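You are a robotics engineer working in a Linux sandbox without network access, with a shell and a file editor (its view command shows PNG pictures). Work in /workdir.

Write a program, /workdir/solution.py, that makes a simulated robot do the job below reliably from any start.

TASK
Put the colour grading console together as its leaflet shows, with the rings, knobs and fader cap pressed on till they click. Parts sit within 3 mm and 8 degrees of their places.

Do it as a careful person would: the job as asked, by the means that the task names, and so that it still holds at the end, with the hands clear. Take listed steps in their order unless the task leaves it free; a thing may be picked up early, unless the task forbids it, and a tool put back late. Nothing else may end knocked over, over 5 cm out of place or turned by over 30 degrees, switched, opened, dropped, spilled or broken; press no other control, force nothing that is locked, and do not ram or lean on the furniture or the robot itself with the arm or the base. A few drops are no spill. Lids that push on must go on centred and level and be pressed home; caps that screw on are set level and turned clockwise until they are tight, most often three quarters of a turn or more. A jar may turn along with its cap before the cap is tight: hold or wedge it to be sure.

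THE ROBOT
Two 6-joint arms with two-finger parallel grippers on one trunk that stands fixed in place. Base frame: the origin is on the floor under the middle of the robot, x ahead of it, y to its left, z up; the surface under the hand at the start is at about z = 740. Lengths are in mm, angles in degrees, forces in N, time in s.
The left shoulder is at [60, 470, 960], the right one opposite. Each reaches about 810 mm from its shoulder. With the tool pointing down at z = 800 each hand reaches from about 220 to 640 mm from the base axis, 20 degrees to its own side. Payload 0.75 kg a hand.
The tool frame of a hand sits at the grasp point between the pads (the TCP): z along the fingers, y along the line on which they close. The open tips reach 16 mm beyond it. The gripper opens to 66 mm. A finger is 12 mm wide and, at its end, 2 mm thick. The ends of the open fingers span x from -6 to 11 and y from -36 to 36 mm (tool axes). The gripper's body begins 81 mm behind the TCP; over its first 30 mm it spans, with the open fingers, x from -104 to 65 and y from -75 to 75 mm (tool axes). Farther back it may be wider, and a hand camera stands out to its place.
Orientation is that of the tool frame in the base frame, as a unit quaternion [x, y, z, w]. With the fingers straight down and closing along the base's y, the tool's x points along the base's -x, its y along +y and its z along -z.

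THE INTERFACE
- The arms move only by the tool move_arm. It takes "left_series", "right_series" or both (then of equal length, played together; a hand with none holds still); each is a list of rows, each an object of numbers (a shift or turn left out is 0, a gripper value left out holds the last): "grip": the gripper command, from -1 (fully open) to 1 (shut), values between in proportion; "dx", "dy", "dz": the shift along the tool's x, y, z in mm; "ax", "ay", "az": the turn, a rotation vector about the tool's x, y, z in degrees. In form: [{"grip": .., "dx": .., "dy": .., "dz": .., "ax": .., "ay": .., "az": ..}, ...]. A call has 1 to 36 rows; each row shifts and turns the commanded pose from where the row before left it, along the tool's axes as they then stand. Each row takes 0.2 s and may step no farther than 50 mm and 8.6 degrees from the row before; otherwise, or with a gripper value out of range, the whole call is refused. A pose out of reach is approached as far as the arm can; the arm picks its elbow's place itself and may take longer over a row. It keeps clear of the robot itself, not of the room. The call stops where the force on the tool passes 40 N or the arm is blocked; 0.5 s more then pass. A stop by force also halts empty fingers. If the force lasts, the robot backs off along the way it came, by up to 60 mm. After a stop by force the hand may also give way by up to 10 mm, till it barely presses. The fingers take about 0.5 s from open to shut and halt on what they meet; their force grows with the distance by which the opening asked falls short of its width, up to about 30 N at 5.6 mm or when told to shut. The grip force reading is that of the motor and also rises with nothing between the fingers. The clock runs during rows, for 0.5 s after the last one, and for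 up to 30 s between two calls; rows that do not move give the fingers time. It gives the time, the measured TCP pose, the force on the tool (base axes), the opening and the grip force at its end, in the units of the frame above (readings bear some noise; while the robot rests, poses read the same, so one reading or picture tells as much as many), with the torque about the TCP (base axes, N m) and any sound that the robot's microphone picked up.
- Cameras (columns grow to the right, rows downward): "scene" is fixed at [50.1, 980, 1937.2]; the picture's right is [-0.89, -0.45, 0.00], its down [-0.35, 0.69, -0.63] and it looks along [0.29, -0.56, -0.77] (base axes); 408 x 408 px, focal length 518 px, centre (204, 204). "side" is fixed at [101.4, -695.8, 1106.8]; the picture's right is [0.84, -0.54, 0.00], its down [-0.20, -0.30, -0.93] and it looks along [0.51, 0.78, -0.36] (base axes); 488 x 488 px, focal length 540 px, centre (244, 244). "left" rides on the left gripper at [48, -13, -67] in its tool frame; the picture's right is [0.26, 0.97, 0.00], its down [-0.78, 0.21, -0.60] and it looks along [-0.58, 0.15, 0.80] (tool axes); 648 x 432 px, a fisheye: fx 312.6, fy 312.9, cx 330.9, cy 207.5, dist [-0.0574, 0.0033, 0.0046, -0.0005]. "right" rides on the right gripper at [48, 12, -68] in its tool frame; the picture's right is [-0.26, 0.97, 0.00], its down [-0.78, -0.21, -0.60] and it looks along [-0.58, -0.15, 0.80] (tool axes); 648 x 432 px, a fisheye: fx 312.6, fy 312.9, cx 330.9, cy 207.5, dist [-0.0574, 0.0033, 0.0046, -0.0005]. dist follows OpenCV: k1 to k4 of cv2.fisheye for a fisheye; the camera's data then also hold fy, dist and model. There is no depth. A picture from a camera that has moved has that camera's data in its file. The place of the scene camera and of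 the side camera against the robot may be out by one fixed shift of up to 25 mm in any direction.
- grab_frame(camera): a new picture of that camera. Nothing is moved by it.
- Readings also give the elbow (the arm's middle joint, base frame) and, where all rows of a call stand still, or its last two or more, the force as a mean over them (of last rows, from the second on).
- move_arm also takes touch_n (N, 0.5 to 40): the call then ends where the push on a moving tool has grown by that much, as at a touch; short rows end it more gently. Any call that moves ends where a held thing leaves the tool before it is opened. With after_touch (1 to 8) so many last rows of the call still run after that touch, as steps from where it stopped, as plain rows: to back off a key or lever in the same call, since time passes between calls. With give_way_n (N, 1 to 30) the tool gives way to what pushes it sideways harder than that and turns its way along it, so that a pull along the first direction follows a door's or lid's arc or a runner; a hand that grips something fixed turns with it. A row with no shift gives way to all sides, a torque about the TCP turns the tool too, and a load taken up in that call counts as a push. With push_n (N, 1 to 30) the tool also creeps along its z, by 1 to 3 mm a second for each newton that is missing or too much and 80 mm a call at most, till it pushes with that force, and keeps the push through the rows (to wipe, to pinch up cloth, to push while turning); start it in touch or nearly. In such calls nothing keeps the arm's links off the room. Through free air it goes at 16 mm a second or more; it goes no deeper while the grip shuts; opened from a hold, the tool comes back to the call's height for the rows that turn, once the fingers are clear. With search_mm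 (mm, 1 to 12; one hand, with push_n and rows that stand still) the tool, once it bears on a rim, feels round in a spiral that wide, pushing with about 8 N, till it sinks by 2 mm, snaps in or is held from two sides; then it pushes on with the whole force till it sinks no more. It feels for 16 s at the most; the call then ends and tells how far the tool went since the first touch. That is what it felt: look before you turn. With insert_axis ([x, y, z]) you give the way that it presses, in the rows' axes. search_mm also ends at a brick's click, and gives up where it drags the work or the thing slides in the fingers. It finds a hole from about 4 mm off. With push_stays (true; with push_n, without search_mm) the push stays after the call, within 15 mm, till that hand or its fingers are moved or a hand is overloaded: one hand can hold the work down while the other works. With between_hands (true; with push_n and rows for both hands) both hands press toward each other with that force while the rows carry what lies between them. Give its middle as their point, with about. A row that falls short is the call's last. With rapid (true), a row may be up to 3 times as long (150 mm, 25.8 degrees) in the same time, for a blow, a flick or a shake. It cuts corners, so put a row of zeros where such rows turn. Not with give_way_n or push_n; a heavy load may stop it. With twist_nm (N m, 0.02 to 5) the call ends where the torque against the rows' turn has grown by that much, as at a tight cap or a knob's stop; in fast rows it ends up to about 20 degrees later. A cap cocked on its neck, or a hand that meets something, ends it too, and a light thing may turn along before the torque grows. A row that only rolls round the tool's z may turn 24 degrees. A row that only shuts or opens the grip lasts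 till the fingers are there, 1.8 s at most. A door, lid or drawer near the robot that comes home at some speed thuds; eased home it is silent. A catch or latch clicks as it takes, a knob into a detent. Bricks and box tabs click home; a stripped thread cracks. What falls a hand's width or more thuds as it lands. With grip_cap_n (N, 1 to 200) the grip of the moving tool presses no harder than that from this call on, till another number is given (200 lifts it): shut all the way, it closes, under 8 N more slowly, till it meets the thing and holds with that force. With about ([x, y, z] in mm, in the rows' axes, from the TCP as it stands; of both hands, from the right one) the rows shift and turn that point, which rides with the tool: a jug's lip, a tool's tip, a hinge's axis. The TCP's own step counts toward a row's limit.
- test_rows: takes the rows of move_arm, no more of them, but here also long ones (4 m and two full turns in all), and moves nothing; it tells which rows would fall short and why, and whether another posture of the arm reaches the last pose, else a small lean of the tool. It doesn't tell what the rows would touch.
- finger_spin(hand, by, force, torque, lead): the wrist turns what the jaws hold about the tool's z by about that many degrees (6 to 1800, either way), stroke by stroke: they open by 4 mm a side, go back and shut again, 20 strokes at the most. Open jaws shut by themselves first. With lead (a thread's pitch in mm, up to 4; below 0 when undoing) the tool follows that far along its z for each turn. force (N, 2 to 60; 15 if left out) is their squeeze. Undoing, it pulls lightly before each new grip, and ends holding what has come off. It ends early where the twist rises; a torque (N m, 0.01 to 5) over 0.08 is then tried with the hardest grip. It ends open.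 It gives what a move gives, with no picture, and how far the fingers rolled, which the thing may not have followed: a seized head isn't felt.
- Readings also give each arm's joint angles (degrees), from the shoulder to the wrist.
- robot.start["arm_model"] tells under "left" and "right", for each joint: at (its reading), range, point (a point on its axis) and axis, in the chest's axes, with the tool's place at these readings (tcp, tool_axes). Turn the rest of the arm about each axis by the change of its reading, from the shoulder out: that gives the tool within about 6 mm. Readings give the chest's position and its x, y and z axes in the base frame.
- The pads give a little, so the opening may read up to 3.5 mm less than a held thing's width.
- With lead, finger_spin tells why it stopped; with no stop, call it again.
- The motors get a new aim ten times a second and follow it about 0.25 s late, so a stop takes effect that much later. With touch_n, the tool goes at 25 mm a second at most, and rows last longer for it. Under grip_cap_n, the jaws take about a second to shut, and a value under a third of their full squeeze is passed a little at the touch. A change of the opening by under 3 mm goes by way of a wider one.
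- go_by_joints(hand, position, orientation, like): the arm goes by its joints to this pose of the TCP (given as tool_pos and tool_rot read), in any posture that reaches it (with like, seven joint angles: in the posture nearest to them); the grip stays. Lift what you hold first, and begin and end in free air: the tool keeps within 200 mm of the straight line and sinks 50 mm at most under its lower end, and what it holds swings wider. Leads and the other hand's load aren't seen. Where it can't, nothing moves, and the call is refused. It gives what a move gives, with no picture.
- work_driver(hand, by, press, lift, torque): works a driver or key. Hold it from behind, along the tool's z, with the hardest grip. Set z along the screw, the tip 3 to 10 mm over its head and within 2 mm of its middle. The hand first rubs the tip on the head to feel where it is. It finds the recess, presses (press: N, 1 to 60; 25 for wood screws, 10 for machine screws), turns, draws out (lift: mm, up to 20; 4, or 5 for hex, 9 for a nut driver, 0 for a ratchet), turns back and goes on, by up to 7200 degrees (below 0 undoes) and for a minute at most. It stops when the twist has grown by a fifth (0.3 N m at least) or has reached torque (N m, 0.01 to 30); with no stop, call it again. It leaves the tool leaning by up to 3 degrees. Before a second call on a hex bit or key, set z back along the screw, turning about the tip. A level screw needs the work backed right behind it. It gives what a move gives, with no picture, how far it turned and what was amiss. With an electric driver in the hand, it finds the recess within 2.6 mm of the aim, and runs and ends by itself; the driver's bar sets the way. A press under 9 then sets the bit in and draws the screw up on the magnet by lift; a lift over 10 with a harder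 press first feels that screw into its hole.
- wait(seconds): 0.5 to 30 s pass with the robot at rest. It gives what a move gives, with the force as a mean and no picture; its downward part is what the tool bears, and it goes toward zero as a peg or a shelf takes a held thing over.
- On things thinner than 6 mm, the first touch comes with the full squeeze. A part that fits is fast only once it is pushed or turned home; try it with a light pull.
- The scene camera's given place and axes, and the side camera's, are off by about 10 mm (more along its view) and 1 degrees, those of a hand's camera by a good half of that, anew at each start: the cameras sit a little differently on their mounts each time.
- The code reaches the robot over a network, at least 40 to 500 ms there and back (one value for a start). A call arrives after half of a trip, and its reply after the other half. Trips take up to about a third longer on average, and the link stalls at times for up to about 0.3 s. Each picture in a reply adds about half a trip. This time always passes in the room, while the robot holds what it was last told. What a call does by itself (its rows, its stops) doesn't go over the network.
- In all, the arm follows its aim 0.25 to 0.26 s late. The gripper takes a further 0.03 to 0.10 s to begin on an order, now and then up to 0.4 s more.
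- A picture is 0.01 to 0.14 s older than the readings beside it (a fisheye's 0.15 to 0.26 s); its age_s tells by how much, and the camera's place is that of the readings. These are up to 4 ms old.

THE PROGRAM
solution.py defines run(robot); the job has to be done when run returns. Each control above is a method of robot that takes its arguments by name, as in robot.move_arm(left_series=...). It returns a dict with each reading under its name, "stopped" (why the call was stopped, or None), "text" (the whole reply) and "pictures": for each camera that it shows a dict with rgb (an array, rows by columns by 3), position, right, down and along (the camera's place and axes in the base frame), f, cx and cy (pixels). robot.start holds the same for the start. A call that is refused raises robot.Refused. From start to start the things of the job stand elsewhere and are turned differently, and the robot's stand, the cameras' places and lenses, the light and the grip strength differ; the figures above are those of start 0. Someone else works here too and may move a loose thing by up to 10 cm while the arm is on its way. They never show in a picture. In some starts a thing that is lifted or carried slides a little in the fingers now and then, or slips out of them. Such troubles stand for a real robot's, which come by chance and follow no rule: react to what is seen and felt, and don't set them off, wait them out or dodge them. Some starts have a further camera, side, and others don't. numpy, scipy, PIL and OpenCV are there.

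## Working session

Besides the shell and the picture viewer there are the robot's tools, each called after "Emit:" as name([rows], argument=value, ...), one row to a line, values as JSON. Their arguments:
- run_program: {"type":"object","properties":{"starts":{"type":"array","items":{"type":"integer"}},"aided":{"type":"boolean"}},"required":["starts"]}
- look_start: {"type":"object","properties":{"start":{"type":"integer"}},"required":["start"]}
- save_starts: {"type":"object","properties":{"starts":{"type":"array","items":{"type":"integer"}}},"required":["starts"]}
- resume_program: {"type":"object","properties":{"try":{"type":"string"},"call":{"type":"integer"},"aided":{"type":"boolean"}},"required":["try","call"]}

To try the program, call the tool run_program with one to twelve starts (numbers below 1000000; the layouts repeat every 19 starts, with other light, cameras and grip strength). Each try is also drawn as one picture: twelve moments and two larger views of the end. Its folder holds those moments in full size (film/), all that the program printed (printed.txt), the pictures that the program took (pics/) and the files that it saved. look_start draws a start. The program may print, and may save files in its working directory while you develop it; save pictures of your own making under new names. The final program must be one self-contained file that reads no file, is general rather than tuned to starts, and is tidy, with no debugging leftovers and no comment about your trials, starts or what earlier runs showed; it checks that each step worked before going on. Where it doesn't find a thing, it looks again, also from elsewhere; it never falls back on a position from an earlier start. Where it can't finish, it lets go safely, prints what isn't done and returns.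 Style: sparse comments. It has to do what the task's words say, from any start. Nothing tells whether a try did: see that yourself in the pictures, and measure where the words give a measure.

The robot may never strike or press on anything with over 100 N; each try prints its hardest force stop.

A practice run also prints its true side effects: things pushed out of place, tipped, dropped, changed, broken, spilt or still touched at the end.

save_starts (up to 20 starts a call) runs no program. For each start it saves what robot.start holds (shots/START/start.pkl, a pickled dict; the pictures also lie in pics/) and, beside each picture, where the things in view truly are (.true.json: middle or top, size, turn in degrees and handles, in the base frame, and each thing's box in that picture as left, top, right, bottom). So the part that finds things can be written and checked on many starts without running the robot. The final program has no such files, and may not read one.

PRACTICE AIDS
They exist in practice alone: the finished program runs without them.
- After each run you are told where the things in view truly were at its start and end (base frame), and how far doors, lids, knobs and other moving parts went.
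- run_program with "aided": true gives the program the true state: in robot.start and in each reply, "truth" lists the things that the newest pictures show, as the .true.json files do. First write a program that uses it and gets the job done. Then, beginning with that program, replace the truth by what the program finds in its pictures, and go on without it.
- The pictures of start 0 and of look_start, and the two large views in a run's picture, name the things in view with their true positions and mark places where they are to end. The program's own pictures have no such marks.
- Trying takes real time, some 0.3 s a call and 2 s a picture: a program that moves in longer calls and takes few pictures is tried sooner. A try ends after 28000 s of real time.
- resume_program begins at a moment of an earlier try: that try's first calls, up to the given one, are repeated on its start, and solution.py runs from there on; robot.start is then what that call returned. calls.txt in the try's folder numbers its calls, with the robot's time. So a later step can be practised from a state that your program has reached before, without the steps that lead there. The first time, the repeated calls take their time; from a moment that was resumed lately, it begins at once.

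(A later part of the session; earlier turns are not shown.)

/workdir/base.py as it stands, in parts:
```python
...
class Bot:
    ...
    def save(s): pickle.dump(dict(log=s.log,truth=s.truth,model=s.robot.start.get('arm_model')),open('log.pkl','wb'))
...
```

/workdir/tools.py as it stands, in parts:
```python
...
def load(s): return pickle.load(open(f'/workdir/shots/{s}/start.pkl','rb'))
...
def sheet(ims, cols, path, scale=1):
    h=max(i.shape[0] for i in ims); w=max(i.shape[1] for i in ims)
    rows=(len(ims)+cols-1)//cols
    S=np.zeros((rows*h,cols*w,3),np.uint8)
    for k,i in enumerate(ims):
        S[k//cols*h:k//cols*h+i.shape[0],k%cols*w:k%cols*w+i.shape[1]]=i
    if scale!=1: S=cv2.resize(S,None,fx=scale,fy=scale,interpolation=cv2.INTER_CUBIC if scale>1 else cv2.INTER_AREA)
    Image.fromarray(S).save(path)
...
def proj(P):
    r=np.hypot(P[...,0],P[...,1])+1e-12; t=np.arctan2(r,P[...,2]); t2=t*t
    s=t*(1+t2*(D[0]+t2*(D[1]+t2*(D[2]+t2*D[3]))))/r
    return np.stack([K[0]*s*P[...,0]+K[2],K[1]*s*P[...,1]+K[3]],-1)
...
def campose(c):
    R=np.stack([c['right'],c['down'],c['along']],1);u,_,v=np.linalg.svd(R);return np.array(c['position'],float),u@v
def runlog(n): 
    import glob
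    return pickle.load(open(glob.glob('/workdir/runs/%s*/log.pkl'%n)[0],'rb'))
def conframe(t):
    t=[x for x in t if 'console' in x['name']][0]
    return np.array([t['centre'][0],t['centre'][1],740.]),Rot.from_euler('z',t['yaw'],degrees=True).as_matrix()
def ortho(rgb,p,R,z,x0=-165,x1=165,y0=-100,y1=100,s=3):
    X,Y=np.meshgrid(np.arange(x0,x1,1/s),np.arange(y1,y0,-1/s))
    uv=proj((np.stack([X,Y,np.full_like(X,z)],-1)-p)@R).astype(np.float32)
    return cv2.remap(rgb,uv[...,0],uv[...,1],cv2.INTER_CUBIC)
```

View /workdir/tmp/a.png

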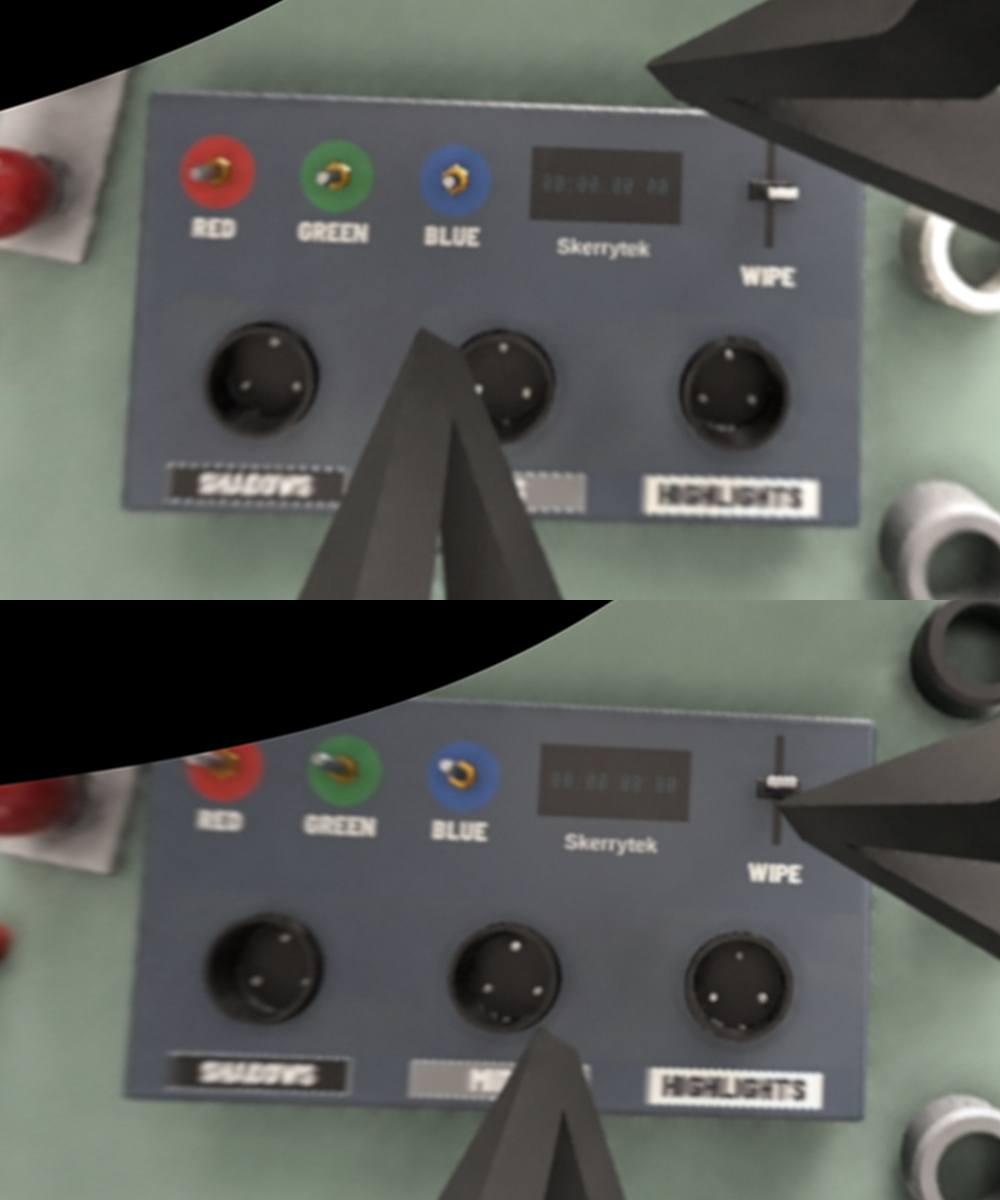

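```bash
cd /workdir; cat > con0.py <<'E'
from tools import *
H=cv2.getPerspectiveTransform(np.float32([[151,93],[124,508],[858,525],[868,116]]),np.float32([[-150,85],[-150,-85],[150,-85],[150,85]]))
f=lambda *p: cv2.perspectiveTransform(np.float32([p]),H)[0].round(1)
print('discs',f((218,171),(336,176),(456,180),(256,171)))
print('disp',f((532,146),(683,153),(680,225),(529,219)))
print('slot',f((769,247),(772,190)))
print('sock',f((265,378),(503,385),(735,390),(790,390)))
print('lab',f((167,463),(347,468),(165,500),(586,474),(585,513),(644,476),(821,480),(820,517)))
E
python3 con0.py
```

```text
discs [[-120.4   53.4]
 [ -71.7   52.8]
 [ -22.    52.6]
 [-104.8   53.8]]
disp [[ 9.  67.8]
 [72.3 66.9]
 [72.1 36.6]
 [ 9.1 37.3]]
slot [[109.7  28.5]
 [110.3  52.5]]
sock [[-96.2 -31.2]
 [  1.3 -31.5]
 [ 97.3 -31.1]
 [120.2 -30.5]]
lab [[-133.8  -66.6]
 [ -60.8  -66.8]
 [-133.7  -81.4]
 [  37.   -66.9]
 [  37.2  -82.7]
 [  60.9  -67.2]
 [ 134.2  -67. ]
 [ 134.2  -82.1]]
```

```bash
cd /workdir; cat > con1.py <<'E'
from tools import *
ZT=28.
P0=dict(rx=-120,gx=-71,bx=-22,dy=52.5,dr=15.5,px0=9,px1=72,py0=37,py1=67.5,sx=110,sw=1.6,sy0=28,sy1=76,
        kx=96,kx0=0,ky=-30,kr=22.5,kh=5,lx=97,lw=36.5,ly0=-82,ly1=-67,ox=150,oy=85,oz=0)
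FACE=np.array([84,88,104.])
COL=dict(r=(185,55,48),g=(62,120,75),b=(60,90,150),disp=(60,57,56),lw=(205,200,190),lm=(130,126,124),lb=(50,48,48),col=(32,30,30),tab=(135,155,128))
def model(P,cam):
    X=[];N=[];C=[];G=[]
    def add(x,n,c,g):
        X.append(x);N.append(n);C.append(np.tile(np.array(c,float),(len(x),1)));G.extend([g]*len(x))
    def circ(n):
        a=np.arange(n)*2*np.pi/n;return np.stack([np.cos(a),np.sin(a),0*a],1)
    def line(a,b,nrm,n,c,g,z=ZT):
        t=(np.arange(n)+.5)[:,None]/n; x=np.array([*a,z])*(1-t)+np.array([*b,z])*t
        add(x,np.tile([*nrm,0.],(n,1)),c,g)
    def rect(x0,x1,y0,y1,nx,ny,c,g,m=1.5):
        line((x0+m,y0),(x1-m,y0),(0,-1),nx,c,g);line((x0+m,y1),(x1-m,y1),(0,1),nx,c,g)
        line((x0,y0+m),(x0,y1-m),(-1,0),ny,c,g);line((x1,y0+m),(x1,y1-m),(1,0),ny,c,g)
    for k in 'rgb':
        n=circ(32);add(n*P['dr']+[P[k+'x'],P['dy'],ZT],n,np.array(COL[k])-FACE,k)
    rect(P['px0'],P['px1'],P['py0'],P['py1'],16,9,COL['disp']-FACE,'disp')
    for s in(-1,1):
        line((P['sx']+s*P['sw'],31),(P['sx']+s*P['sw'],44),(s,0),4,COL['disp']-FACE,'slot')
        line((P['sx']+s*P['sw'],62),(P['sx']+s*P['sw'],74),(s,0),4,COL['disp']-FACE,'slot')
    for i,k in((0,'lm'),(1,'lw')):
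        rect(i*P['lx']-P['lw'],i*P['lx']+P['lw'],P['ly0'],P['ly1'],14,4,COL[k]-FACE,k)
    for i in(-1,0,1):
        n=circ(36);x=n*P['kr']+[P['kx0']+i*P['kx'],P['ky'],ZT]
        far=((cam[0]-x)*n).sum(1)<0
        x[far,2]+=P['kh'];add(x,n,COL['col']-FACE,'col')
    ox,oy=P['ox'],P['oy']
    for a,b,nr,n in(((-140,oy),(140,oy),(0,1),40),((-140,-oy),(140,-oy),(0,-1),40),((ox,-78),(ox,78),(1,0),24),((-ox,-78),(-ox,78),(-1,0),24)):
        if (cam[0][:2]-a)@nr<0: line(a,b,nr,n,(-.5,-1,.8),'out',ZT+P['oz'])
    return np.vstack(X),np.vstack(N),np.vstack(C),np.array(G)
def pix(X,N,p,R):
    T=np.cross([0,0,1.],N)
    Pc=(X-p)@R;u=proj(Pc);t=proj((X+.05*T-p)@R)-u;t/=np.linalg.norm(t,axis=1,keepdims=True)
    n=np.stack([t[:,1],-t[:,0]],1);o=proj((X+.05*N-p)@R)-u;n*=np.sign((n*o).sum(1))[:,None]
    return u,n,Pc
def search(img,u,n,C,rng,ok):
    s=np.arange(-rng-2,rng+2.01,.5);t=np.stack([-n[:,1],n[:,0]],1)
    prof=0
    for w in(-1.5,0,1.5):
        q=(u[:,None]+s[None,:,None]*n[:,None]+w*t[:,None]).astype(np.float32)
        prof=prof+cv2.remap(img,q[...,0],q[...,1],cv2.INTER_LINEAR)/3
    c=C/np.linalg.norm(C,axis=1,keepdims=True)
    v=(prof*c[:,None]).sum(2);g=(v[:,:-4]-v[:,4:]);g=(g[:,:-2]+2*g[:,1:-1]+g[:,2:])/4;s=s[3:-3]
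    k=np.argmax((g*np.exp(-.5*(s/rng)**2))[:,1:-1],1)+1;i=np.arange(len(u))
    a,b,cc=g[i,k-1],g[i,k],g[i,k+1];good=(b>=a)&(b>=cc)&(b>8)&ok
    d=s[k]+.5*np.clip(.5*(a-cc)/np.minimum(a-2*b+cc,-1e-6),-.5,.5)
    return u+d[:,None]*n,good,b
def vis(img,u,mask=None):
    ok=(u[:,0]>4)&(u[:,0]<643)&(u[:,1]>4)&(u[:,1]<427)&(np.hypot(u[:,0]-330.9,u[:,1]-207.5)<305)
    if mask is not None:
        ui=np.clip(u.round().astype(int),0,[647,431]);ok&=~mask[ui[:,1],ui[:,0]]
    return ok
def upd(p,R,x): return p+x[:3],R@Rot.from_rotvec(x[3:]/100).as_matrix()
def track(img,p,R,P,mask=None,ranges=(14,10,6,4,2.5,2.5)):
    for rg in ranges:
        X,N,C,G=model(P,(p,R));u,n,Pc=pix(X,N,p,R)
        m,good,b=search(img,u,n,C,rg,vis(img,u,mask)&(Pc[:,2]>5))
        def res(x):
            pp,RR=upd(p,R,x);return ((proj((X[good]-pp)@RR)-m[good])*n[good]).sum(1)
        o=least_squares(res,np.zeros(6),loss='cauchy',f_scale=max(.4,rg/6));p,R=upd(p,R,o.x)
    r=res(o.x*0) if 0 else o.fun
    return p,R,dict(m=m,n=n,good=good,r=r,G=G,nvis=vis(img,u,mask).sum(),u=u)
def coarse(img,p,R,P,mask=None):
    X,N,C,G=model(P,(p,R));best=None
    sm=cv2.GaussianBlur(img,(0,0),2.);c=C/np.linalg.norm(C,axis=1,keepdims=True)
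    sh=np.stack(np.meshgrid(np.arange(-36,37,3),np.arange(-36,37,3)),-1).reshape(-1,2)
    cand=[]
    for a in(-4,-2,0,2,4):
      for dz in(-10,0,10):
        Rr=R@Rot.from_rotvec([0,0,np.radians(a)]).as_matrix();pp=p+[0,0,dz]
        u,n,Pc=pix(X,N,pp,Rr);ok=vis(img,u,mask)
        q=(u[ok][None]+sh[:,None]).astype(np.float32);nn=(2.5*n[ok]).astype(np.float32)
        d=cv2.remap(sm,(q-nn)[...,0],(q-nn)[...,1],1)-cv2.remap(sm,(q+nn)[...,0],(q+nn)[...,1],1)
        sc=np.clip((d*c[ok]).sum(2),-15,15).sum(1);k=sc.argmax()
        cand.append((sc[k],pp,Rr@Rot.from_rotvec([sh[k,1]/312,-sh[k,0]/312,0]).as_matrix()))
    return sorted(cand,key=lambda c:-c[0])
def fingermask(L,h):
    ims=np.array([e['pic']['rgb'].astype(float) for e in L['log'] if e['cam']==h and e['tag']!='grip'])
    sat=(ims.max(3)-ims.min(3))/(ims.max(3)+10)
    gr=((ims[...,1]-ims[...,0]>8)|(ims[...,2]-ims[...,0]>14)|(ims[...,0]-ims[...,2]>22)).mean(0)
    m=(cv2.GaussianBlur(gr,(0,0),2)<.16).astype(np.uint8);m=cv2.morphologyEx(m,cv2.MORPH_OPEN,np.ones((5,5)))
    return cv2.dilate(m,np.ones((9,9)))>0
if __name__=='__main__':
    out=[]
    for nm in('003_start0','003_start1','003_start5'):
        L=runlog(nm);o,Rc=conframe(L['truth']);M={h:fingermask(L,h) for h in('left','right')}
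        for i,e in enumerate(L['log']):
            if e['cam'] not in M or (e['tag']=='grip' and e['r'][e['hand']+'_opening']<60): continue
            img=e['pic']['rgb'].astype(np.float32);p,R=campose(e['pic']);p,R=Rc.T@(p-o),Rc.T@R
            res=[track(img,c[1],c[2],P0,M[e['cam']]) for c in coarse(img,p,R,P0,M[e['cam']])[:3]]
            p2,R2,I=max(res,key=lambda r:(abs(r[2]['r'])<1).sum())
            out.append(dict(nm=nm,i=i,p=p2,R=R2,mask=M[e['cam']],inl=(abs(I['r'])<1).sum(),nvis=I['nvis']))
            print(nm[4:],i,e['tag'],out[-1]['inl'],I['nvis'],(Rc@(p2-p)).round(1),np.degrees(Rc@Rot.from_matrix(R2@R.T).as_rotvec()).round(1))
    pickle.dump(out,open('tmp/tr.pkl','wb'))
E
time python3 con1.py > tmp/o.txt; head -44 tmp/o.txt
```

```text
start0 0 grip 165 323 [-16.8  -2.7   4. ] [-0.8 -2.6  2.3]
start0 3 grip 179 318 [-15.7  -4.2   2.2] [-0.3 -2.4  2.3]
start0 4 norm 78 137 [-18.2   0.7  -5.9] [-0.8 -4.5  1.9]
start0 5 norm 121 275 [-11.6  -1.5   3. ] [ 0.2 -1.4  2.7]
start0 6 norm 85 206 [-10.1   0.1   2.6] [-1.  -1.5  2.9]
start0 7 norm 106 246 [-14.3  -3.    6.2] [-0.5 -1.7  2.7]
start0 8 norm 94 229 [-8.2 -8.7 -0.7] [-1.1 -1.9  2.2]
start0 9 norm 118 258 [-7.2 -5.6  4.3] [ 0.  -1.8  2.2]
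start0 10 norm 115 263 [-14.3  -7.3   3. ] [-1.  -2.1  2.6]
start0 11 norm 92 141 [-22.9   0.8  -0.7] [-1.3 -4.7  2.3]
start0 12 norm 137 308 [-6.5 -4.2  4.9] [-0.3 -1.7  2.7]
start0 13 norm 89 160 [-20.5  -4.1  -6. ] [ 0.2 -5.2  3.4]
start0 14 flip 124 266 [-3.8  7.7  7.7] [-0.6 -2.1  1.9]
start0 15 flip 138 290 [-1.4  5.3  7.9] [-1.1 -1.8  2.5]
start0 16 flip 171 351 [-2.3  9.5 14.2] [-2.2 -2.   2.3]
start0 17 flip 150 329 [-6.5  8.6 10.5] [-0.5 -3.   1.9]
start0 18 flip 156 315 [-10.4   7.8  11.1] [-0.5 -3.9  2.2]
start0 19 flip 232 359 [0.8 9.1 9.2] [-1.  -1.8  2.5]
start0 20 flip 151 309 [-6.5  8.6 10.4] [ 0.4 -2.8  1.6]
start0 21 flip 125 199 [1.  9.6 5.8] [-0.5 -1.3  2.4]
start0 22 flip 156 265 [1.3 9.  9.1] [-1.4 -1.4  2.6]
start0 23 flip 239 375 [-1.3  8.   9.8] [-1.1 -2.   1.9]
start0 26 grip 112 264 [6.8 7.6 4.1] [ 0.3 -0.7 -2.2]
start0 29 grip 114 264 [6.8 7.5 4.7] [ 0.3 -0.6 -2. ]
start0 30 norm 156 295 [7.8 5.2 4.9] [ 0.1 -1.9 -2. ]
start0 31 norm 116 250 [-1.4 -0.4  6.9] [ 2.  -3.  -1.5]
start0 32 norm 121 289 [4.3 5.5 2.4] [ 1.  -1.9 -2.3]
start0 33 norm 117 250 [11.8  9.8  6.4] [ 0.4 -0.1 -2.7]
start0 34 norm 118 246 [11.  12.7  5.2] [ 0.5 -0.4 -2.7]
start0 35 norm 190 332 [ 6.9 12.2  6.6] [ 0.4 -0.9 -2.5]
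start0 36 norm 200 335 [8.  5.8 4.4] [-0.2 -0.9 -2.5]
start0 37 norm 147 303 [3.4 8.2 2.4] [ 1.2 -1.8 -2.1]
start0 38 norm 111 181 [11.8  4.6  7.3] [ 0.1 -1.7 -2.6]
start0 39 norm 99 214 [6.6 3.4 4.2] [ 0.1 -1.6 -2.3]
start0 40 flip 47 81 [-12.9   9.7   3.7] [-0.7 -0.7 -2.6]
start0 41 flip 98 149 [-5.9  5.7  0.1] [ 0.8 -0.3 -3.2]
start0 42 flip 66 106 [-21.    6.2   5.2] [ 0.4 -3.1 -2.9]
start0 43 flip 95 193 [-15.   10.5   1.9] [ 0.1 -2.8 -2.2]
start0 44 flip 67 126 [-15.5  -1.5  10. ] [ 4.2 -2.  -1.8]
start0 45 flip 58 135 [-10.6  13.8  -2.4] [-2.1 -1.1 -2.1]
start0 46 flip 170 263 [-8.7  5.5  2.1] [ 0.6 -0.6 -2.8]
start0 47 flip 105 202 [-8.8  3.   1.4] [ 0.6 -0.1 -3.2]
start0 48 flip 108 204 [-10.1   0.7   1.7] [ 1.  -0.3 -3.5]
start0 49 flip 107 223 [-11.9   9.7  -0.4] [-0.7 -1.3 -2.7]
real	0m48.099s
user	0m48.169s
sys	0m2.236s
```

```bash
cd /workdir; cat > con2.py <<'E'
from con1 import *
import tools,sys
V=pickle.load(open('tmp/tr.pkl','rb'));LL={n:runlog(n) for n in set(v['nm'] for v in V)}
V=[v for v in V if v['nvis']>180]
P=dict(P0);free=[k for k in P if k not in('ox',)]
for it in range(7):
    A=np.zeros((len(free),)*2);bb=np.zeros(len(free));tot=0;nv=0;byg={}
    for v in V:
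        img=LL[v['nm']]['log'][v['i']]['pic']['rgb'].astype(np.float32)
        p,R,I=track(img,v['p'],v['R'],P,v['mask'],(5,3) if it<4 else (2.5,));v['p'],v['R']=p,R
        X,N,C,G=model(P,(p,R));u,n,Pc=pix(X,N,p,R);m,g,b=search(img,u,n,C,4 if it<4 else 2.5,vis(img,u,v['mask']))
        def res(x,Q):
            pp,RR=upd(p,R,x);XX=model(Q,(p,R))[0] if Q is not P else X
            if len(XX)!=len(X): XX=X
            return ((proj((XX[g]-pp)@RR)-m[g])*n[g]).sum(1)
        r=res(np.zeros(6),P);w=np.sqrt(1/(1+(r/(1 if it<3 else .5))**2))
        Jp=np.stack([(res(np.eye(6)[k]*1e-3,P)-r)/1e-3 for k in range(6)],1)*w[:,None]
        Jm=np.stack([np.clip((res(np.zeros(6),dict(P,**{k:P[k]+1e-3}))-r)/1e-3,-20,20) for k in free],1)*w[:,None]
        Q,_=np.linalg.qr(Jp);Jm-=Q@(Q.T@Jm);A+=Jm.T@Jm;bb+=Jm.T@(r*w);tot+=(abs(r)<1).sum();nv+=I['nvis']
        for k in set(G): byg.setdefault(k,[]).extend(r[G[g]==k])
    d=-np.linalg.solve(A+np.eye(len(free)),bb)*1.3
    for k,x in zip(free,d):P[k]+=x
    print(it,tot/nv)
print({k:round(float(x),2) for k,x in P.items()});print({str(k):(round(float(np.median(x)),2),round(float(np.median(np.abs(x))),2)) for k,x in byg.items()})
pickle.dump((P,V),open('tmp/ba.pkl','wb'))
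acc=[]
for v in V:
    if v['R'][2,2]<-.85 and v['nm'][-1]=='5':
        im=LL[v['nm']]['log'][v['i']]['pic']['rgb'].astype(np.float32);im[v['mask']]=np.nan;im[im.sum(2)<5]=np.nan
        acc.append(ortho(im,v['p'],v['R'],ZT,-160,160,-95,95,4))
Image.fromarray(np.clip(np.nan_to_num(np.nanmedian(acc,0)),0,255).astype(np.uint8)).save('tmp/a.png')
E
time python3 con2.py 2>/dev/null
```

```text
0 0.5853778697408611
1 0.8686649576020509
2 0.8785443069184871
3 0.8784396883321827
4 0.840962904498816
5 0.8382991318074191
6 0.8434293606945541
{'rx': -118.6, 'gx': -70.34, 'bx': -22.11, 'dy': 52.66, 'dr': 14.6, 'px0': 8.95, 'px1': 71.53, 'py0': 37.51, 'py1': 67.79, 'sx': 108.6, 'sw': 1.86, 'sy0': 28.0, 'sy1': 76.0, 'kx': 95.38, 'kx0': -0.02, 'ky': -29.6, 'kr': 22.6, 'kh': 1.76, 'lx': 95.21, 'lw': 36.15, 'ly0': -78.82, 'ly1': -63.82, 'ox': 150.0, 'oy': 84.04, 'oz': -1.75}
{'r': (-0.03, 0.08), 'lm': (-0.11, 0.14), 'disp': (0.01, 0.07), 'b': (-0.02, 0.07), 'lw': (0.14, 0.17), 'slot': (-0.18, 0.35), 'out': (0.0, 0.12), 'g': (0.05, 0.09), 'col': (-0.02, 0.16)}
real	0m25.959s
user	0m24.549s
sys	0m1.755s
```

View /workdir/tmp/a.png

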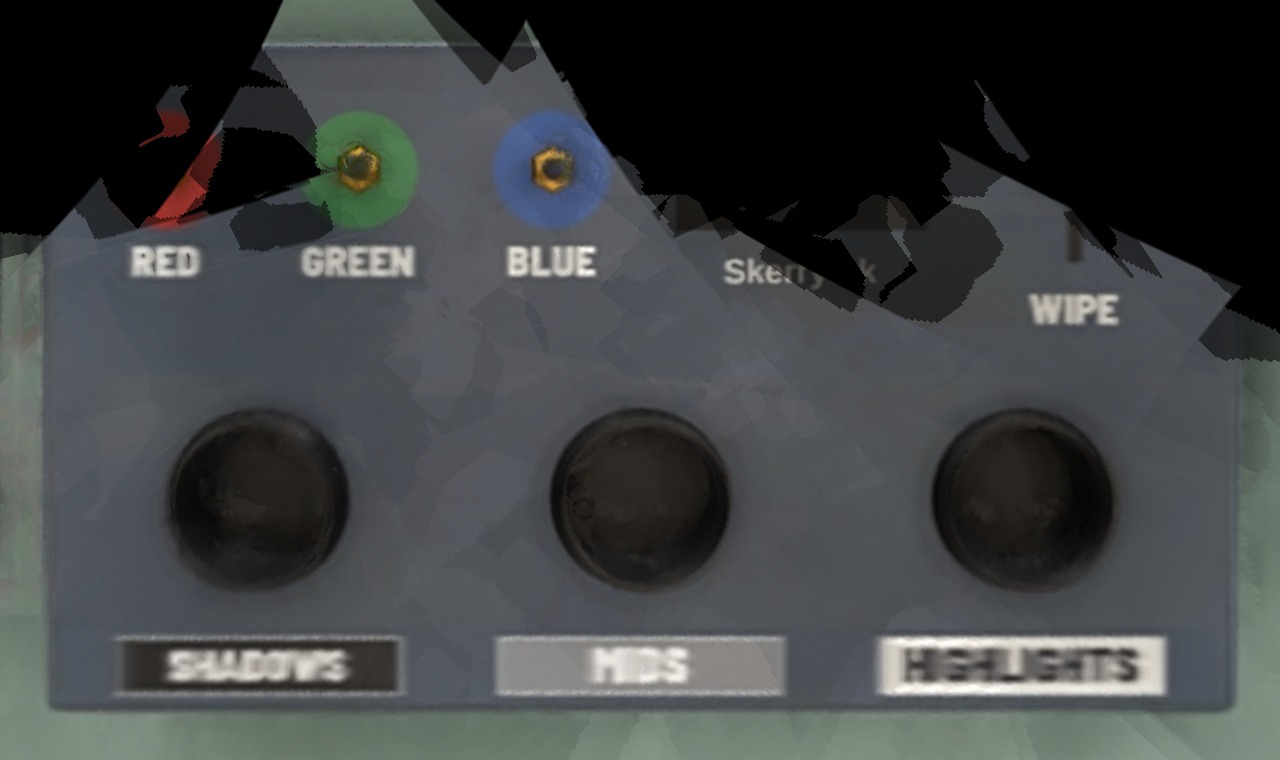

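```bash
cd /workdir; python3 - <<'E'
s=open('con1.py').read()
s=s.replace("ox=150,oy=85,oz=0)","ox=150,oy=85,oz=0,slope=.2,yb=-58,oyf=85,ozf=0)")
s=s.replace("    return np.vstack(X),np.vstack(N),np.vstack(C),np.array(G)","    X=np.vstack(X);X[:,2]-=P['slope']*np.maximum(P['yb']-X[:,1],0)\n    return X,np.vstack(N),np.vstack(C),np.array(G)")
s=s.replace("((-140,-oy),(140,-oy),(0,-1),40)","((-140,-P['oyf']),(140,-P['oyf']),(0,-1),40)")
open('con1.py','w').write(s)
s=open('con2.py').read()
s=s.replace("P=dict(P0);free=[k for k in P if k not in('ox',)]","P=dict(P0);P_,V=pickle.load(open('tmp/ba.pkl','rb'));P.update(P_);P.update(kx=95,ky=-30,ly0=-81,ly1=-65);free=[k for k in P if k not in('kx','ky','ozf')]").replace("range(7)","range(9)").replace("'tmp/ba.pkl','wb'","'tmp/ba2.pkl','wb'").replace("*1.3","*1.2")
s=s[:s.index('acc=[]')]
open('con2.py','w').write(s)
E
python3 con2.py 2>/dev/null
cat > con3.py <<'E'
from con1 import *
P,V=pickle.load(open('tmp/ba2.pkl','rb'));LL={n:runlog(n) for n in set(v['nm'] for v in V)}
def persp(v,target,half=22,n=260):
    d=np.array(target)-v['p'];dist=np.linalg.norm(d);d/=dist;r=np.cross(d,[0,0,1]);r/=np.linalg.norm(r);dn=np.cross(d,r)
    a,b=np.meshgrid(np.linspace(-half,half,n),np.linspace(-half,half,n))
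    uv=proj((np.array(target)+a[...,None]*r+b[...,None]*dn-v['p'])@v['R']).astype(np.float32)
    im=cv2.remap(LL[v['nm']]['log'][v['i']]['pic']['rgb'],uv[...,0],uv[...,1],cv2.INTER_CUBIC)
    im=(255*(im/255.)**.7).astype(np.uint8)
    def px(X):
        w=np.array(X)-v['p'];w=w*dist/(w@d);return (int((w@r+half)/2/half*(n-1)),int((w@dn+half)/2/half*(n-1)))
    return im,px,dist
if __name__=='__main__':
  ims=[]
  for tg,half in(([-22,52,36],20),([108,52,36],20),([0,-30,28],30)):
    c=[]
    for v in V:
        u=proj((np.array(tg)-v['p'])@v['R'])
        if vis(None,u[None],cv2.dilate(v['mask'].astype(np.uint8),np.ones((41,41)))>0)[0] and 30<u[1]: c.append((np.linalg.norm(v['p']-tg),v))
    c.sort(key=lambda x:x[0])
    for _,v in c[:5]:
        im,px,d=persp(v,tg,half)
        for z in(0,5,10,15,18,20): cv2.circle(im,px([tg[0],tg[1],28+z]),1,(255,0,255),-1)
        cv2.putText(im,'%s'%(v['p']-tg).round(),(3,12),0,.4,(255,255,0),1);ims.append(im)
  sheet(ims,5,'tmp/a.png')
E
python3 con3.py
```

```text
0 0.7278325123152709
1 0.8323958950069075
2 0.8798065057505307
3 0.8801756896806988
4 0.8429544108940201
5 0.840988701958656
6 0.844271193131353
7 0.8442064745361232
8 0.8427443237907206
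{'rx': -118.12, 'gx': -70.06, 'bx': -22.02, 'dy': 51.92, 'dr': 14.54, 'px0': 8.92, 'px1': 71.24, 'py0': 36.83, 'py1': 66.99, 'sx': 108.14, 'sw': 1.85, 'sy0': 28.0, 'sy1': 76.0, 'kx': 95.0, 'kx0': -0.02, 'ky': -30.0, 'kr': 22.49, 'kh': 1.87, 'lx': 94.77, 'lw': 36.02, 'ly0': -79.02, 'ly1': -64.09, 'ox': 149.41, 'oy': 83.17, 'oz': -1.75, 'slope': -0.01, 'yb': -63.55, 'oyf': 84.17, 'ozf': 0.0}
{'slot': (-0.2, 0.33), 'r': (-0.03, 0.08), 'lw': (0.15, 0.18), 'disp': (0.01, 0.08), 'b': (-0.02, 0.07), 'out': (0.0, 0.13), 'g': (0.06, 0.09), 'col': (-0.02, 0.16), 'lm': (-0.1, 0.13)}
```

View /workdir/tmp/a.png

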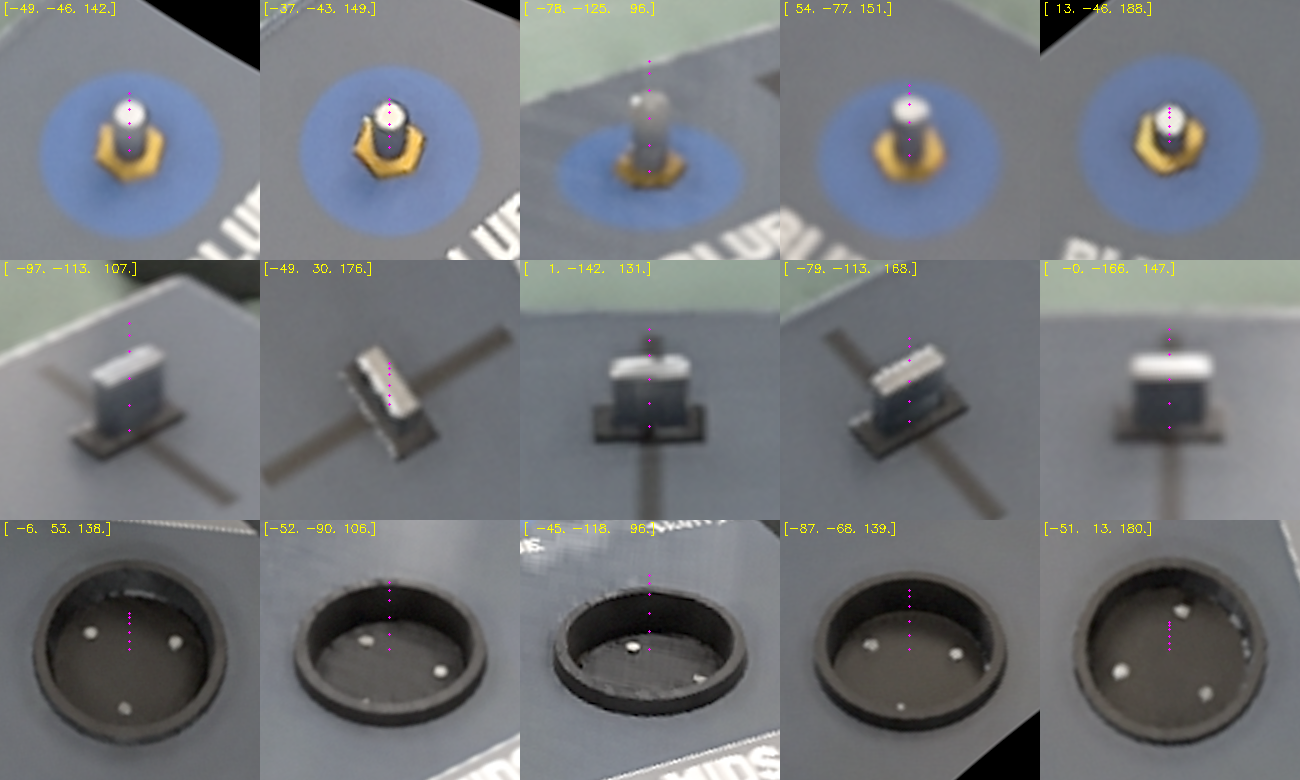

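```bash
cd /workdir
cat > kin.py <<'E'
from tools import *
def fk(m,q):
    R=np.eye(3);t=np.zeros(3);pts=[];axs=[]
    for i in range(7):
        a=np.array(m['axis'][i],float);c=np.array(m['point'][i],float)
        pts.append(R@c+t);axs.append(R@a)
        if not a.any(): continue
        Q=Rot.from_rotvec(a/np.linalg.norm(a)*np.radians(q[i]-m['at'][i])).as_matrix()
        t=t+R@(c-Q@c);R=R@Q
    return R@m['tcp']+t+[0,0,960],R@np.array(m['tool_axes']).T,np.array(pts)+[0,0,960],np.array(axs)
J=[0,1,3,4,5,6]
def ik(m,p,R,q0):
    def f(x):
        q=np.array(q0,float);q[J]+=x;pp,RR=fk(m,q)[:2];return np.r_[pp-p,200*Rot.from_matrix(RR@R.T).as_rotvec()]
    q=np.array(q0,float);q[J]+=least_squares(f,np.zeros(6)).x;return q
def pose(r,h): return np.array(r[h+'_tool_pos'],float), Rot.from_quat(r[h+'_tool_rot']).as_matrix()
if __name__=='__main__':
  for nm,h in(('003_start0','left'),('003_start1','right')):
    L=runlog(nm);m=L['model'][h];prev=None
    for e in L['log']:
        if e['cam']!=h or e['tag']=='grip':continue
        q=np.array(e['r'][h+'_joint angles']);p,R=pose(e['r'],h);qm=ik(m,p,R,q);qc=ik(m,*e['cmd'],q)
        if prev is not None: print((fk(m,q)[0]-p).round(1),'err',(qm-qc)[J].round(2),'dir',(qc-prev)[J].round(0),'q2',q[1])
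        prev=qc
E
python3 kin.py
```

```text
[0.4 0.2 0. ] err [ 0.41  0.71 -0.26 -1.37  0.5   0.03] dir [ -5.   6. -24. -16.  40.  23.] q2 56.1
[-0.1 -0.1 -0.2] err [ 0.11  3.45 -0.6  -1.13  0.62  0.09] dir [ 11.  -6.  12. -11. -21.  24.] q2 52.8
[0.7 0.3 0.2] err [ 0.37  2.84 -0.49 -2.18  0.64  1.57] dir [-10. -17.  34.   9. -16. -19.] q2 35.2
[-0.2 -0.4  0.5] err [-0.1   2.87 -0.41 -1.69  0.57  0.75] dir [  2.  -3.  12.  -7. -15.  11.] q2 32.4
[ 0.3 -0.1  0.3] err [-0.01  2.47  0.02 -2.73  0.11  2.01] dir [  3.  -4.   2.   6.   4. -10.] q2 28.1
[ 0.1 -0.1  0.4] err [ 0.08  0.09  0.95 -1.91 -0.4   1.08] dir [ -4.   9. -14.  11.  16. -29.] q2 34.5
[ 0.3  0.  -0. ] err [-0.01  0.57  0.81 -1.78  0.03  0.88] dir [ 13.  13. -23. -33.  -3.  66.] q2 48.3
[0.5 0.4 0.6] err [ 0.17  0.83 -0.37 -1.64  0.53  0.46] dir [-19.  11. -27.  43.  15. -75.] q2 60.0
[-0.4 -0.6  0.2] err [-0.22  1.52  0.65 -0.91 -0.13 -0.6 ] dir [ 16.  -2.   9. -16.  -9.  28.] q2 58.4
[-0.5 -0.1 -0.4] err [ 0.21  1.39 -1.38 -1.21  1.05  0.33] dir [-13.  -0.  -9.  -1.  39. 148.] q2 57.9
[-0.2  0.2 -0.6] err [ 0.14  3.16 -1.16 -1.89  0.88  0.86] dir [-11.  -8.  22.  24. -32. -19.] q2 52.4
[-0.4 -0.3 -0.2] err [-0.02  1.2  -1.31 -1.21  0.98 -0.14] dir [  8.   9. -22. -20.  25.  18.] q2 59.0
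[0.2 0.3 0. ] err [ 0.24  2.9  -0.52 -2.18  0.1   0.87] dir [ -7. -17.  36.  27. -34. -23.] q2 43.5
[0.4 0.2 0.2] err [ 0.    2.59 -0.31 -1.65 -0.07  0.82] dir [ 0. -2.  4. -3.  3. -2.] q2 40.8
[-0.3 -0.5  0.1] err [-0.16  0.11  0.6  -1.44  0.17  0.47] dir [ 4.  5. -4. -7. -3. 12.] q2 43.2
[ 0.1  0.3 -0.3] err [ 0.09  0.03  0.87 -1.12 -0.25 -0.38] dir [ -4.   8. -22. -11.  12.  21.] q2 50.8
[-0.4 -0.5  0.4] err [-0.27  0.39 -0.65 -1.06  0.19 -0.01] dir [ 5.  0.  4. -3.  0.  3.] q2 51.5
[-0.2 -0.1  0.2] err [-0.19  0.34  0.48 -1.18 -0.39 -0.22] dir [  0.   4. -11.  -3.   8.   6.] q2 55.7
[-0.1 -0.3  0.3] err [-0.15  2.52  0.44 -1.52 -0.27  0.34] dir [  1.  -2.   6.  14.  -9. -23.] q2 55.7
[-0.2  0.1 -0.3] err [ 0.16  0.02  0.81 -0.36 -0.29  0.08] dir [ 0. -0. -8.  1. 24. 11.] q2 46.2
[-0.  -0.6 -0.6] err [ 0.04  1.51 -0.24  0.12  0.68 -0.05] dir [-11. -10.  22.   1. -23. -12.] q2 37.8
[-0.2 -0.2  0.2] err [ 0.19  1.79 -0.6   0.17 -0.13  0.  ] dir [ -8. -11.  13.   8.  19.  -5.] q2 27.1
[-0.   0.2 -0. ] err [ 0.05 -0.57 -0.18 -0.15  0.92  0.21] dir [ -7.   2.   5.  42. -27. -74.] q2 26.3
[-0.6  0.6  0.3] err [-0.26 -0.15  0.07  0.18  0.06 -0.56] dir [ 12.  25. -52. -37.  49.  36.] q2 51.9
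[ 0.3 -0.2  0. ] err [-0.04  1.38 -0.44  0.62  0.71 -0.89] dir [ -9. -36.  65.   6. -52.  11.] q2 17.5
[-0.1  0.4  0.5] err [ 0.04 -0.54  0.29  0.84 -0.2  -1.04] dir [ -2.  15. -27. -18.  26.  43.] q2 30.3
[-0.3  0.  -0.6] err [ 0.08 -0.64  0.57 -0.06  0.13  0.2 ] dir [ 14.  10. -22.  11.  22. -46.] q2 40.2
[ 0.2 -0.5 -0.7] err [-0.29 -0.62  0.38  0.57  0.59 -0.87] dir [  7.   5.   3. -15. -31.  43.] q2 45.2
[-0.2  0.1 -0.2] err [ 0.04  0.05 -0.35 -0.38  0.51  0.49] dir [ -5.  -4.   1.  38.   6. 108.] q2 41.8
[-0.1 -0.1  0.2] err [ 0.58  1.85 -0.84  0.85  0.41 -0.31] dir [-21. -24.  43.  -4. -16.   7.] q2 19.3
[-0.5  0.2  0.1] err [ 0.29 -0.03 -0.    0.08  0.19  0.41] dir [ 7.  4. -5.  0. -2.  3.] q2 21.6
[-0.1 -0.1  0.2] err [-0.24 -0.82  0.99  0.49 -0.57 -0.19] dir [  9.  12. -28. -12.  29.   4.] q2 32.6
[0.1 0.3 0.6] err [-0.21  1.4  -0.88  0.25  0.8  -0.3 ] dir [  4.  -2.   8.   9. -20.  -1.] q2 32.4
[-0.3 -0.1  0.3] err [-0.06  0.27 -0.39  0.54 -0.03 -0.64] dir [-13.  10. -22. -15.  32.  12.] q2 41.6
[-0.  -0.4 -0.5] err [-0.2  -0.6   0.27 -0.15  0.34  0.13] dir [ 16.  13. -17.   6.  -0. -16.] q2 54.1
[0.1 0.4 0.4] err [-0.13  2.6  -0.74  0.52  0.17 -0.51] dir [-17.  -7.  10.  -8.   8.   3.] q2 49.9
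[ 0.1  0.3 -0.1] err [ 0.01  1.83 -0.29  0.54  0.19 -0.61] dir [ -2. -19.  33.   7. -27.   6.] q2 29.8
[-0.1  0.2 -0. ] err [-0.18 -0.98  1.16  0.14  0.05 -0.11] dir [  6.  10. -18.   4.  -1.  -0.] q2 36.8
```

```bash
cd /workdir; cat > fit1.py <<'E'
from kin import *
P,V=pickle.load(open('tmp/ba2.pkl','rb'))
def gravity(m,q):
    p,R,pts,ax=fk(m,q);ms=[(pts[1]*.4+pts[3]*.6,.8,1),(pts[3]*.5+pts[5]*.5,.7,3),(pts[5]+R[:,2]*80,.8,6)]
    return np.array([sum(np.cross(c-pts[j],[0,0,-9.81*w])@ax[j] for c,w,l in ms if l>=j)/1000 for j in range(7)])
def mount(h):
    s=1 if h=='right' else -1
    return None
for nm in('003_start0','003_start1','003_start5'):
  L=runlog(nm);o,Rc=conframe(L['truth'])
  for h in('right','left'):
    m=L['model'][h];D_=[]
    for v in V:
        e=L['log'][v['i']] if v['nm']==nm else None
        if e is None or e['cam']!=h or v['inl']<80: continue
        q=np.array(e['r'][h+'_joint angles']);p,R=pose(e['r'],h);q=ik(m,p,R,q);cp,cR=campose(e['pic'])
        qc=ik(m,*e['cmd'],q)
        D_.append((q,R.T@(cp-p),R.T@cR,v['p']+[0,0,4],v['R'],gravity(m,q),q-qc))
    tm=np.mean([d[1] for d in D_],0);Rm=Rot.from_matrix([d[2] for d in D_]).mean().as_matrix()
    if nm[-1]=='0':print(h,tm,Rm.round(4).tolist(),np.std([d[1] for d in D_],0))
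    def res(x,mode,full=False):
        out=[]
        for q,_,_,vp,vR,g,de in D_:
            qq=q.copy();qq[J]+=x[:6]
            if mode>=1: qq[J]+=x[15:21]*g[J]
            if mode>=2: qq[J]+=x[21:27]*de[J]
            p,R=fk(m,qq)[:2];cp=p+R@(tm+x[6:9]);cR=R@Rm@Rot.from_rotvec(np.radians(x[9:12])).as_matrix()
            Rk=Rc@Rot.from_euler('z',x[14],degrees=True).as_matrix()
            out.append(np.r_[cp-(Rk@vp+o+[x[12],x[13],0]),5*np.degrees(Rot.from_matrix(cR@(Rk@vR).T).as_rotvec())])
        if full:return np.array(out)
        return np.r_[np.ravel(out),x[:6]/4,x[6:9]/10,x[9:12],x[12:15]*2,x[15:27]/2]
    for mode in(0,1,2):
        s=least_squares(res,np.zeros(27),args=(mode,),loss='soft_l1');r=res(s.x,mode,True)
        print(nm[-1],h[0],len(D_),mode,'rms',(np.sqrt((r**2).mean(0))/[1,1,1,5,5,5]).round(2),'dq',s.x[:6].round(1),'cam',s.x[6:12].round(1),*(['g',s.x[15:21].round(1)] if mode else []),*(['b',s.x[21:27].round(1)] if mode>1 else []))
E
python3 fit1.py
```

```text
right [ 47.61  12.63 -68.45] [[-0.2565, -0.7755, -0.5769], [0.9665, -0.2059, -0.153], [-0.0001, -0.5969, 0.8023]] [0.52 0.18 0.14]
0 r 19 0 rms [0.49 0.39 0.39 0.1  0.12 0.08] dq [ 0.8 -0.3  0.2 -1.3 -1.  -1.6] cam [ 6.1 -0.1 -6.8  0.3  0.4  0.2]
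0 r 19 1 rms [0.48 0.41 0.34 0.1  0.11 0.07] dq [ 0.8 -0.4  0.8 -1.3 -1.  -1.6] cam [ 6.1 -0.1 -6.7  0.3  0.4  0.2] g [ 0.   0.  -0.2  0.5 -0.1 -0. ]
0 r 19 2 rms [0.46 0.36 0.34 0.09 0.12 0.08] dq [ 0.8 -0.4  0.8 -1.3 -0.9 -1.6] cam [ 6.1 -0.2 -6.7  0.3  0.4  0.2] g [ 0.   0.  -0.2  0.5  0.  -0. ] b [ 0.2 -0.  -0.  -0.1 -0.1 -0. ]
left [ 48.07 -12.77 -66.76] [[0.2557, -0.7755, -0.5773], [0.9668, 0.2053, 0.1524], [0.0003, -0.5971, 0.8022]] [0.34 0.23 0.17]
0 l 17 0 rms [0.24 0.24 0.37 0.08 0.07 0.08] dq [-0.2 -0.1  0.2  0.4 -0.1 -2.9] cam [-5.5  8.1 -3.9 -0.4  0.   0.1]
0 l 17 1 rms [0.22 0.25 0.31 0.07 0.06 0.08] dq [-0.2 -0.3  0.8  0.4  0.  -2.8] cam [-5.4  8.1 -4.1 -0.4  0.   0.1] g [-0.   0.  -0.2 -0.2 -0.5 -0. ]
0 l 17 2 rms [0.23 0.26 0.29 0.07 0.06 0.07] dq [-0.2 -0.4  0.9  0.3  0.  -2.8] cam [-5.5  8.1 -4.1 -0.4  0.   0.1] g [ 0.   0.  -0.2 -0.2 -0.6 -0. ] b [ 0.   0.   0.  -0.   0.1  0. ]
1 r 3 0 rms [0.85 0.9  0.4  0.04 0.1  0.08] dq [-0.7  0.   0.7  2.1 -2.7  2.1] cam [-8.3 -2.8 -0.6  0.3 -0.4 -0.1]
1 r 3 1 rms [0.89 0.79 0.13 0.03 0.09 0.09] dq [-0.5 -0.7 -0.5  2.2 -2.6  2.2] cam [-9.1 -1.1  1.1  0.3 -0.3 -0.1] g [-0.   0.1  0.4 -0.   0.2 -0. ]
1 r 3 2 rms [0.88 0.67 0.1  0.04 0.06 0.08] dq [-0.7 -0.6  0.1  2.3 -2.7  2.2] cam [-8.9 -1.4 -0.4  0.3 -0.2 -0. ] g [ 0.   0.1  0.2 -0.1  0.2  0. ] b [-0.6  0.   0.1  0.2 -0.   0.3]
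1 l 3 0 rms [0.04 0.1  0.09 0.08 0.01 0.08] dq [ 0.4  1.  -1.2 -1.   0.3  5.3] cam [-6.6  0.7  3.8  0.2  0.8  0.2]
1 l 3 1 rms [0.07 0.1  0.05 0.07 0.01 0.07] dq [ 0.4  0.8 -0.  -1.1  0.2  5.2] cam [-6.6  0.7  3.1  0.2  0.8  0.2] g [ 0.   0.  -0.4 -0.2  0.1 -0. ]
1 l 3 2 rms [0.05 0.03 0.02 0.01 0.01 0.01] dq [ 0.6  1.3 -0.1 -1.2 -0.1  5.7] cam [-6.2  0.3  1.3  0.3  0.8  0.2] g [ 0.  -0.  -0.4 -0.1  0.   0. ] b [-0.4 -0.1 -0.1  0.   0.1 -0.4]
5 r 16 0 rms [0.42 0.39 0.37 0.07 0.09 0.08] dq [ 0.2  0.5 -0.5 -1.   0.8  0.2] cam [-5.1  3.1  4.5  0.7  0.3  0.2]
5 r 16 1 rms [0.44 0.41 0.34 0.07 0.09 0.07] dq [ 0.2  0.7 -0.6 -1.   0.9  0.1] cam [-5.1  3.1  4.2  0.7  0.3  0.2] g [ 0.  -0.   0.  -0.4 -0.2  0. ]
5 r 16 2 rms [0.44 0.41 0.35 0.07 0.08 0.07] dq [ 0.2  0.7 -0.8 -1.   0.9  0.1] cam [-5.1  3.1  4.2  0.7  0.3  0.2] g [ 0.  -0.   0.1 -0.4 -0.2  0. ] b [ 0.   0.  -0.  -0.1  0.  -0. ]
5 l 19 0 rms [0.28 0.4  0.74 0.06 0.1  0.09] dq [ 0.6  0.4 -0.2 -1.6 -0.6  3.9] cam [ 8.2  1.5 -9.1 -0.2  0.3 -0.1]
5 l 19 1 rms [0.29 0.41 0.53 0.06 0.11 0.09] dq [ 0.6 -0.1  0.7 -1.6 -0.5  3.9] cam [ 8.2  1.6 -9.2 -0.2  0.3 -0.1] g [-0.   0.1 -0.3  0.  -0.3  0. ]
5 l 19 2 rms [0.29 0.4  0.51 0.06 0.11 0.08] dq [ 0.6 -0.1  0.8 -1.5 -0.5  3.9] cam [ 8.1  1.6 -9.2 -0.2  0.3 -0.1] g [-0.   0.1 -0.3 -0.  -0.4  0. ] b [0.  0.  0.  0.1 0.  0.1]
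```

```bash
cd /workdir
python3 -c "
from tools import *
ims=[]
for nm,ii in(('003_start0',(0,1)),('003_start5',(0,2))):
  L=runlog(nm)
  for i in ii: ims.append((255*(L['log'][i]['pic']['rgb']/255.)**.6).astype(np.uint8))
sheet(ims,2,'tmp/a.png',1.1)
"
```

```text
(no output)
```

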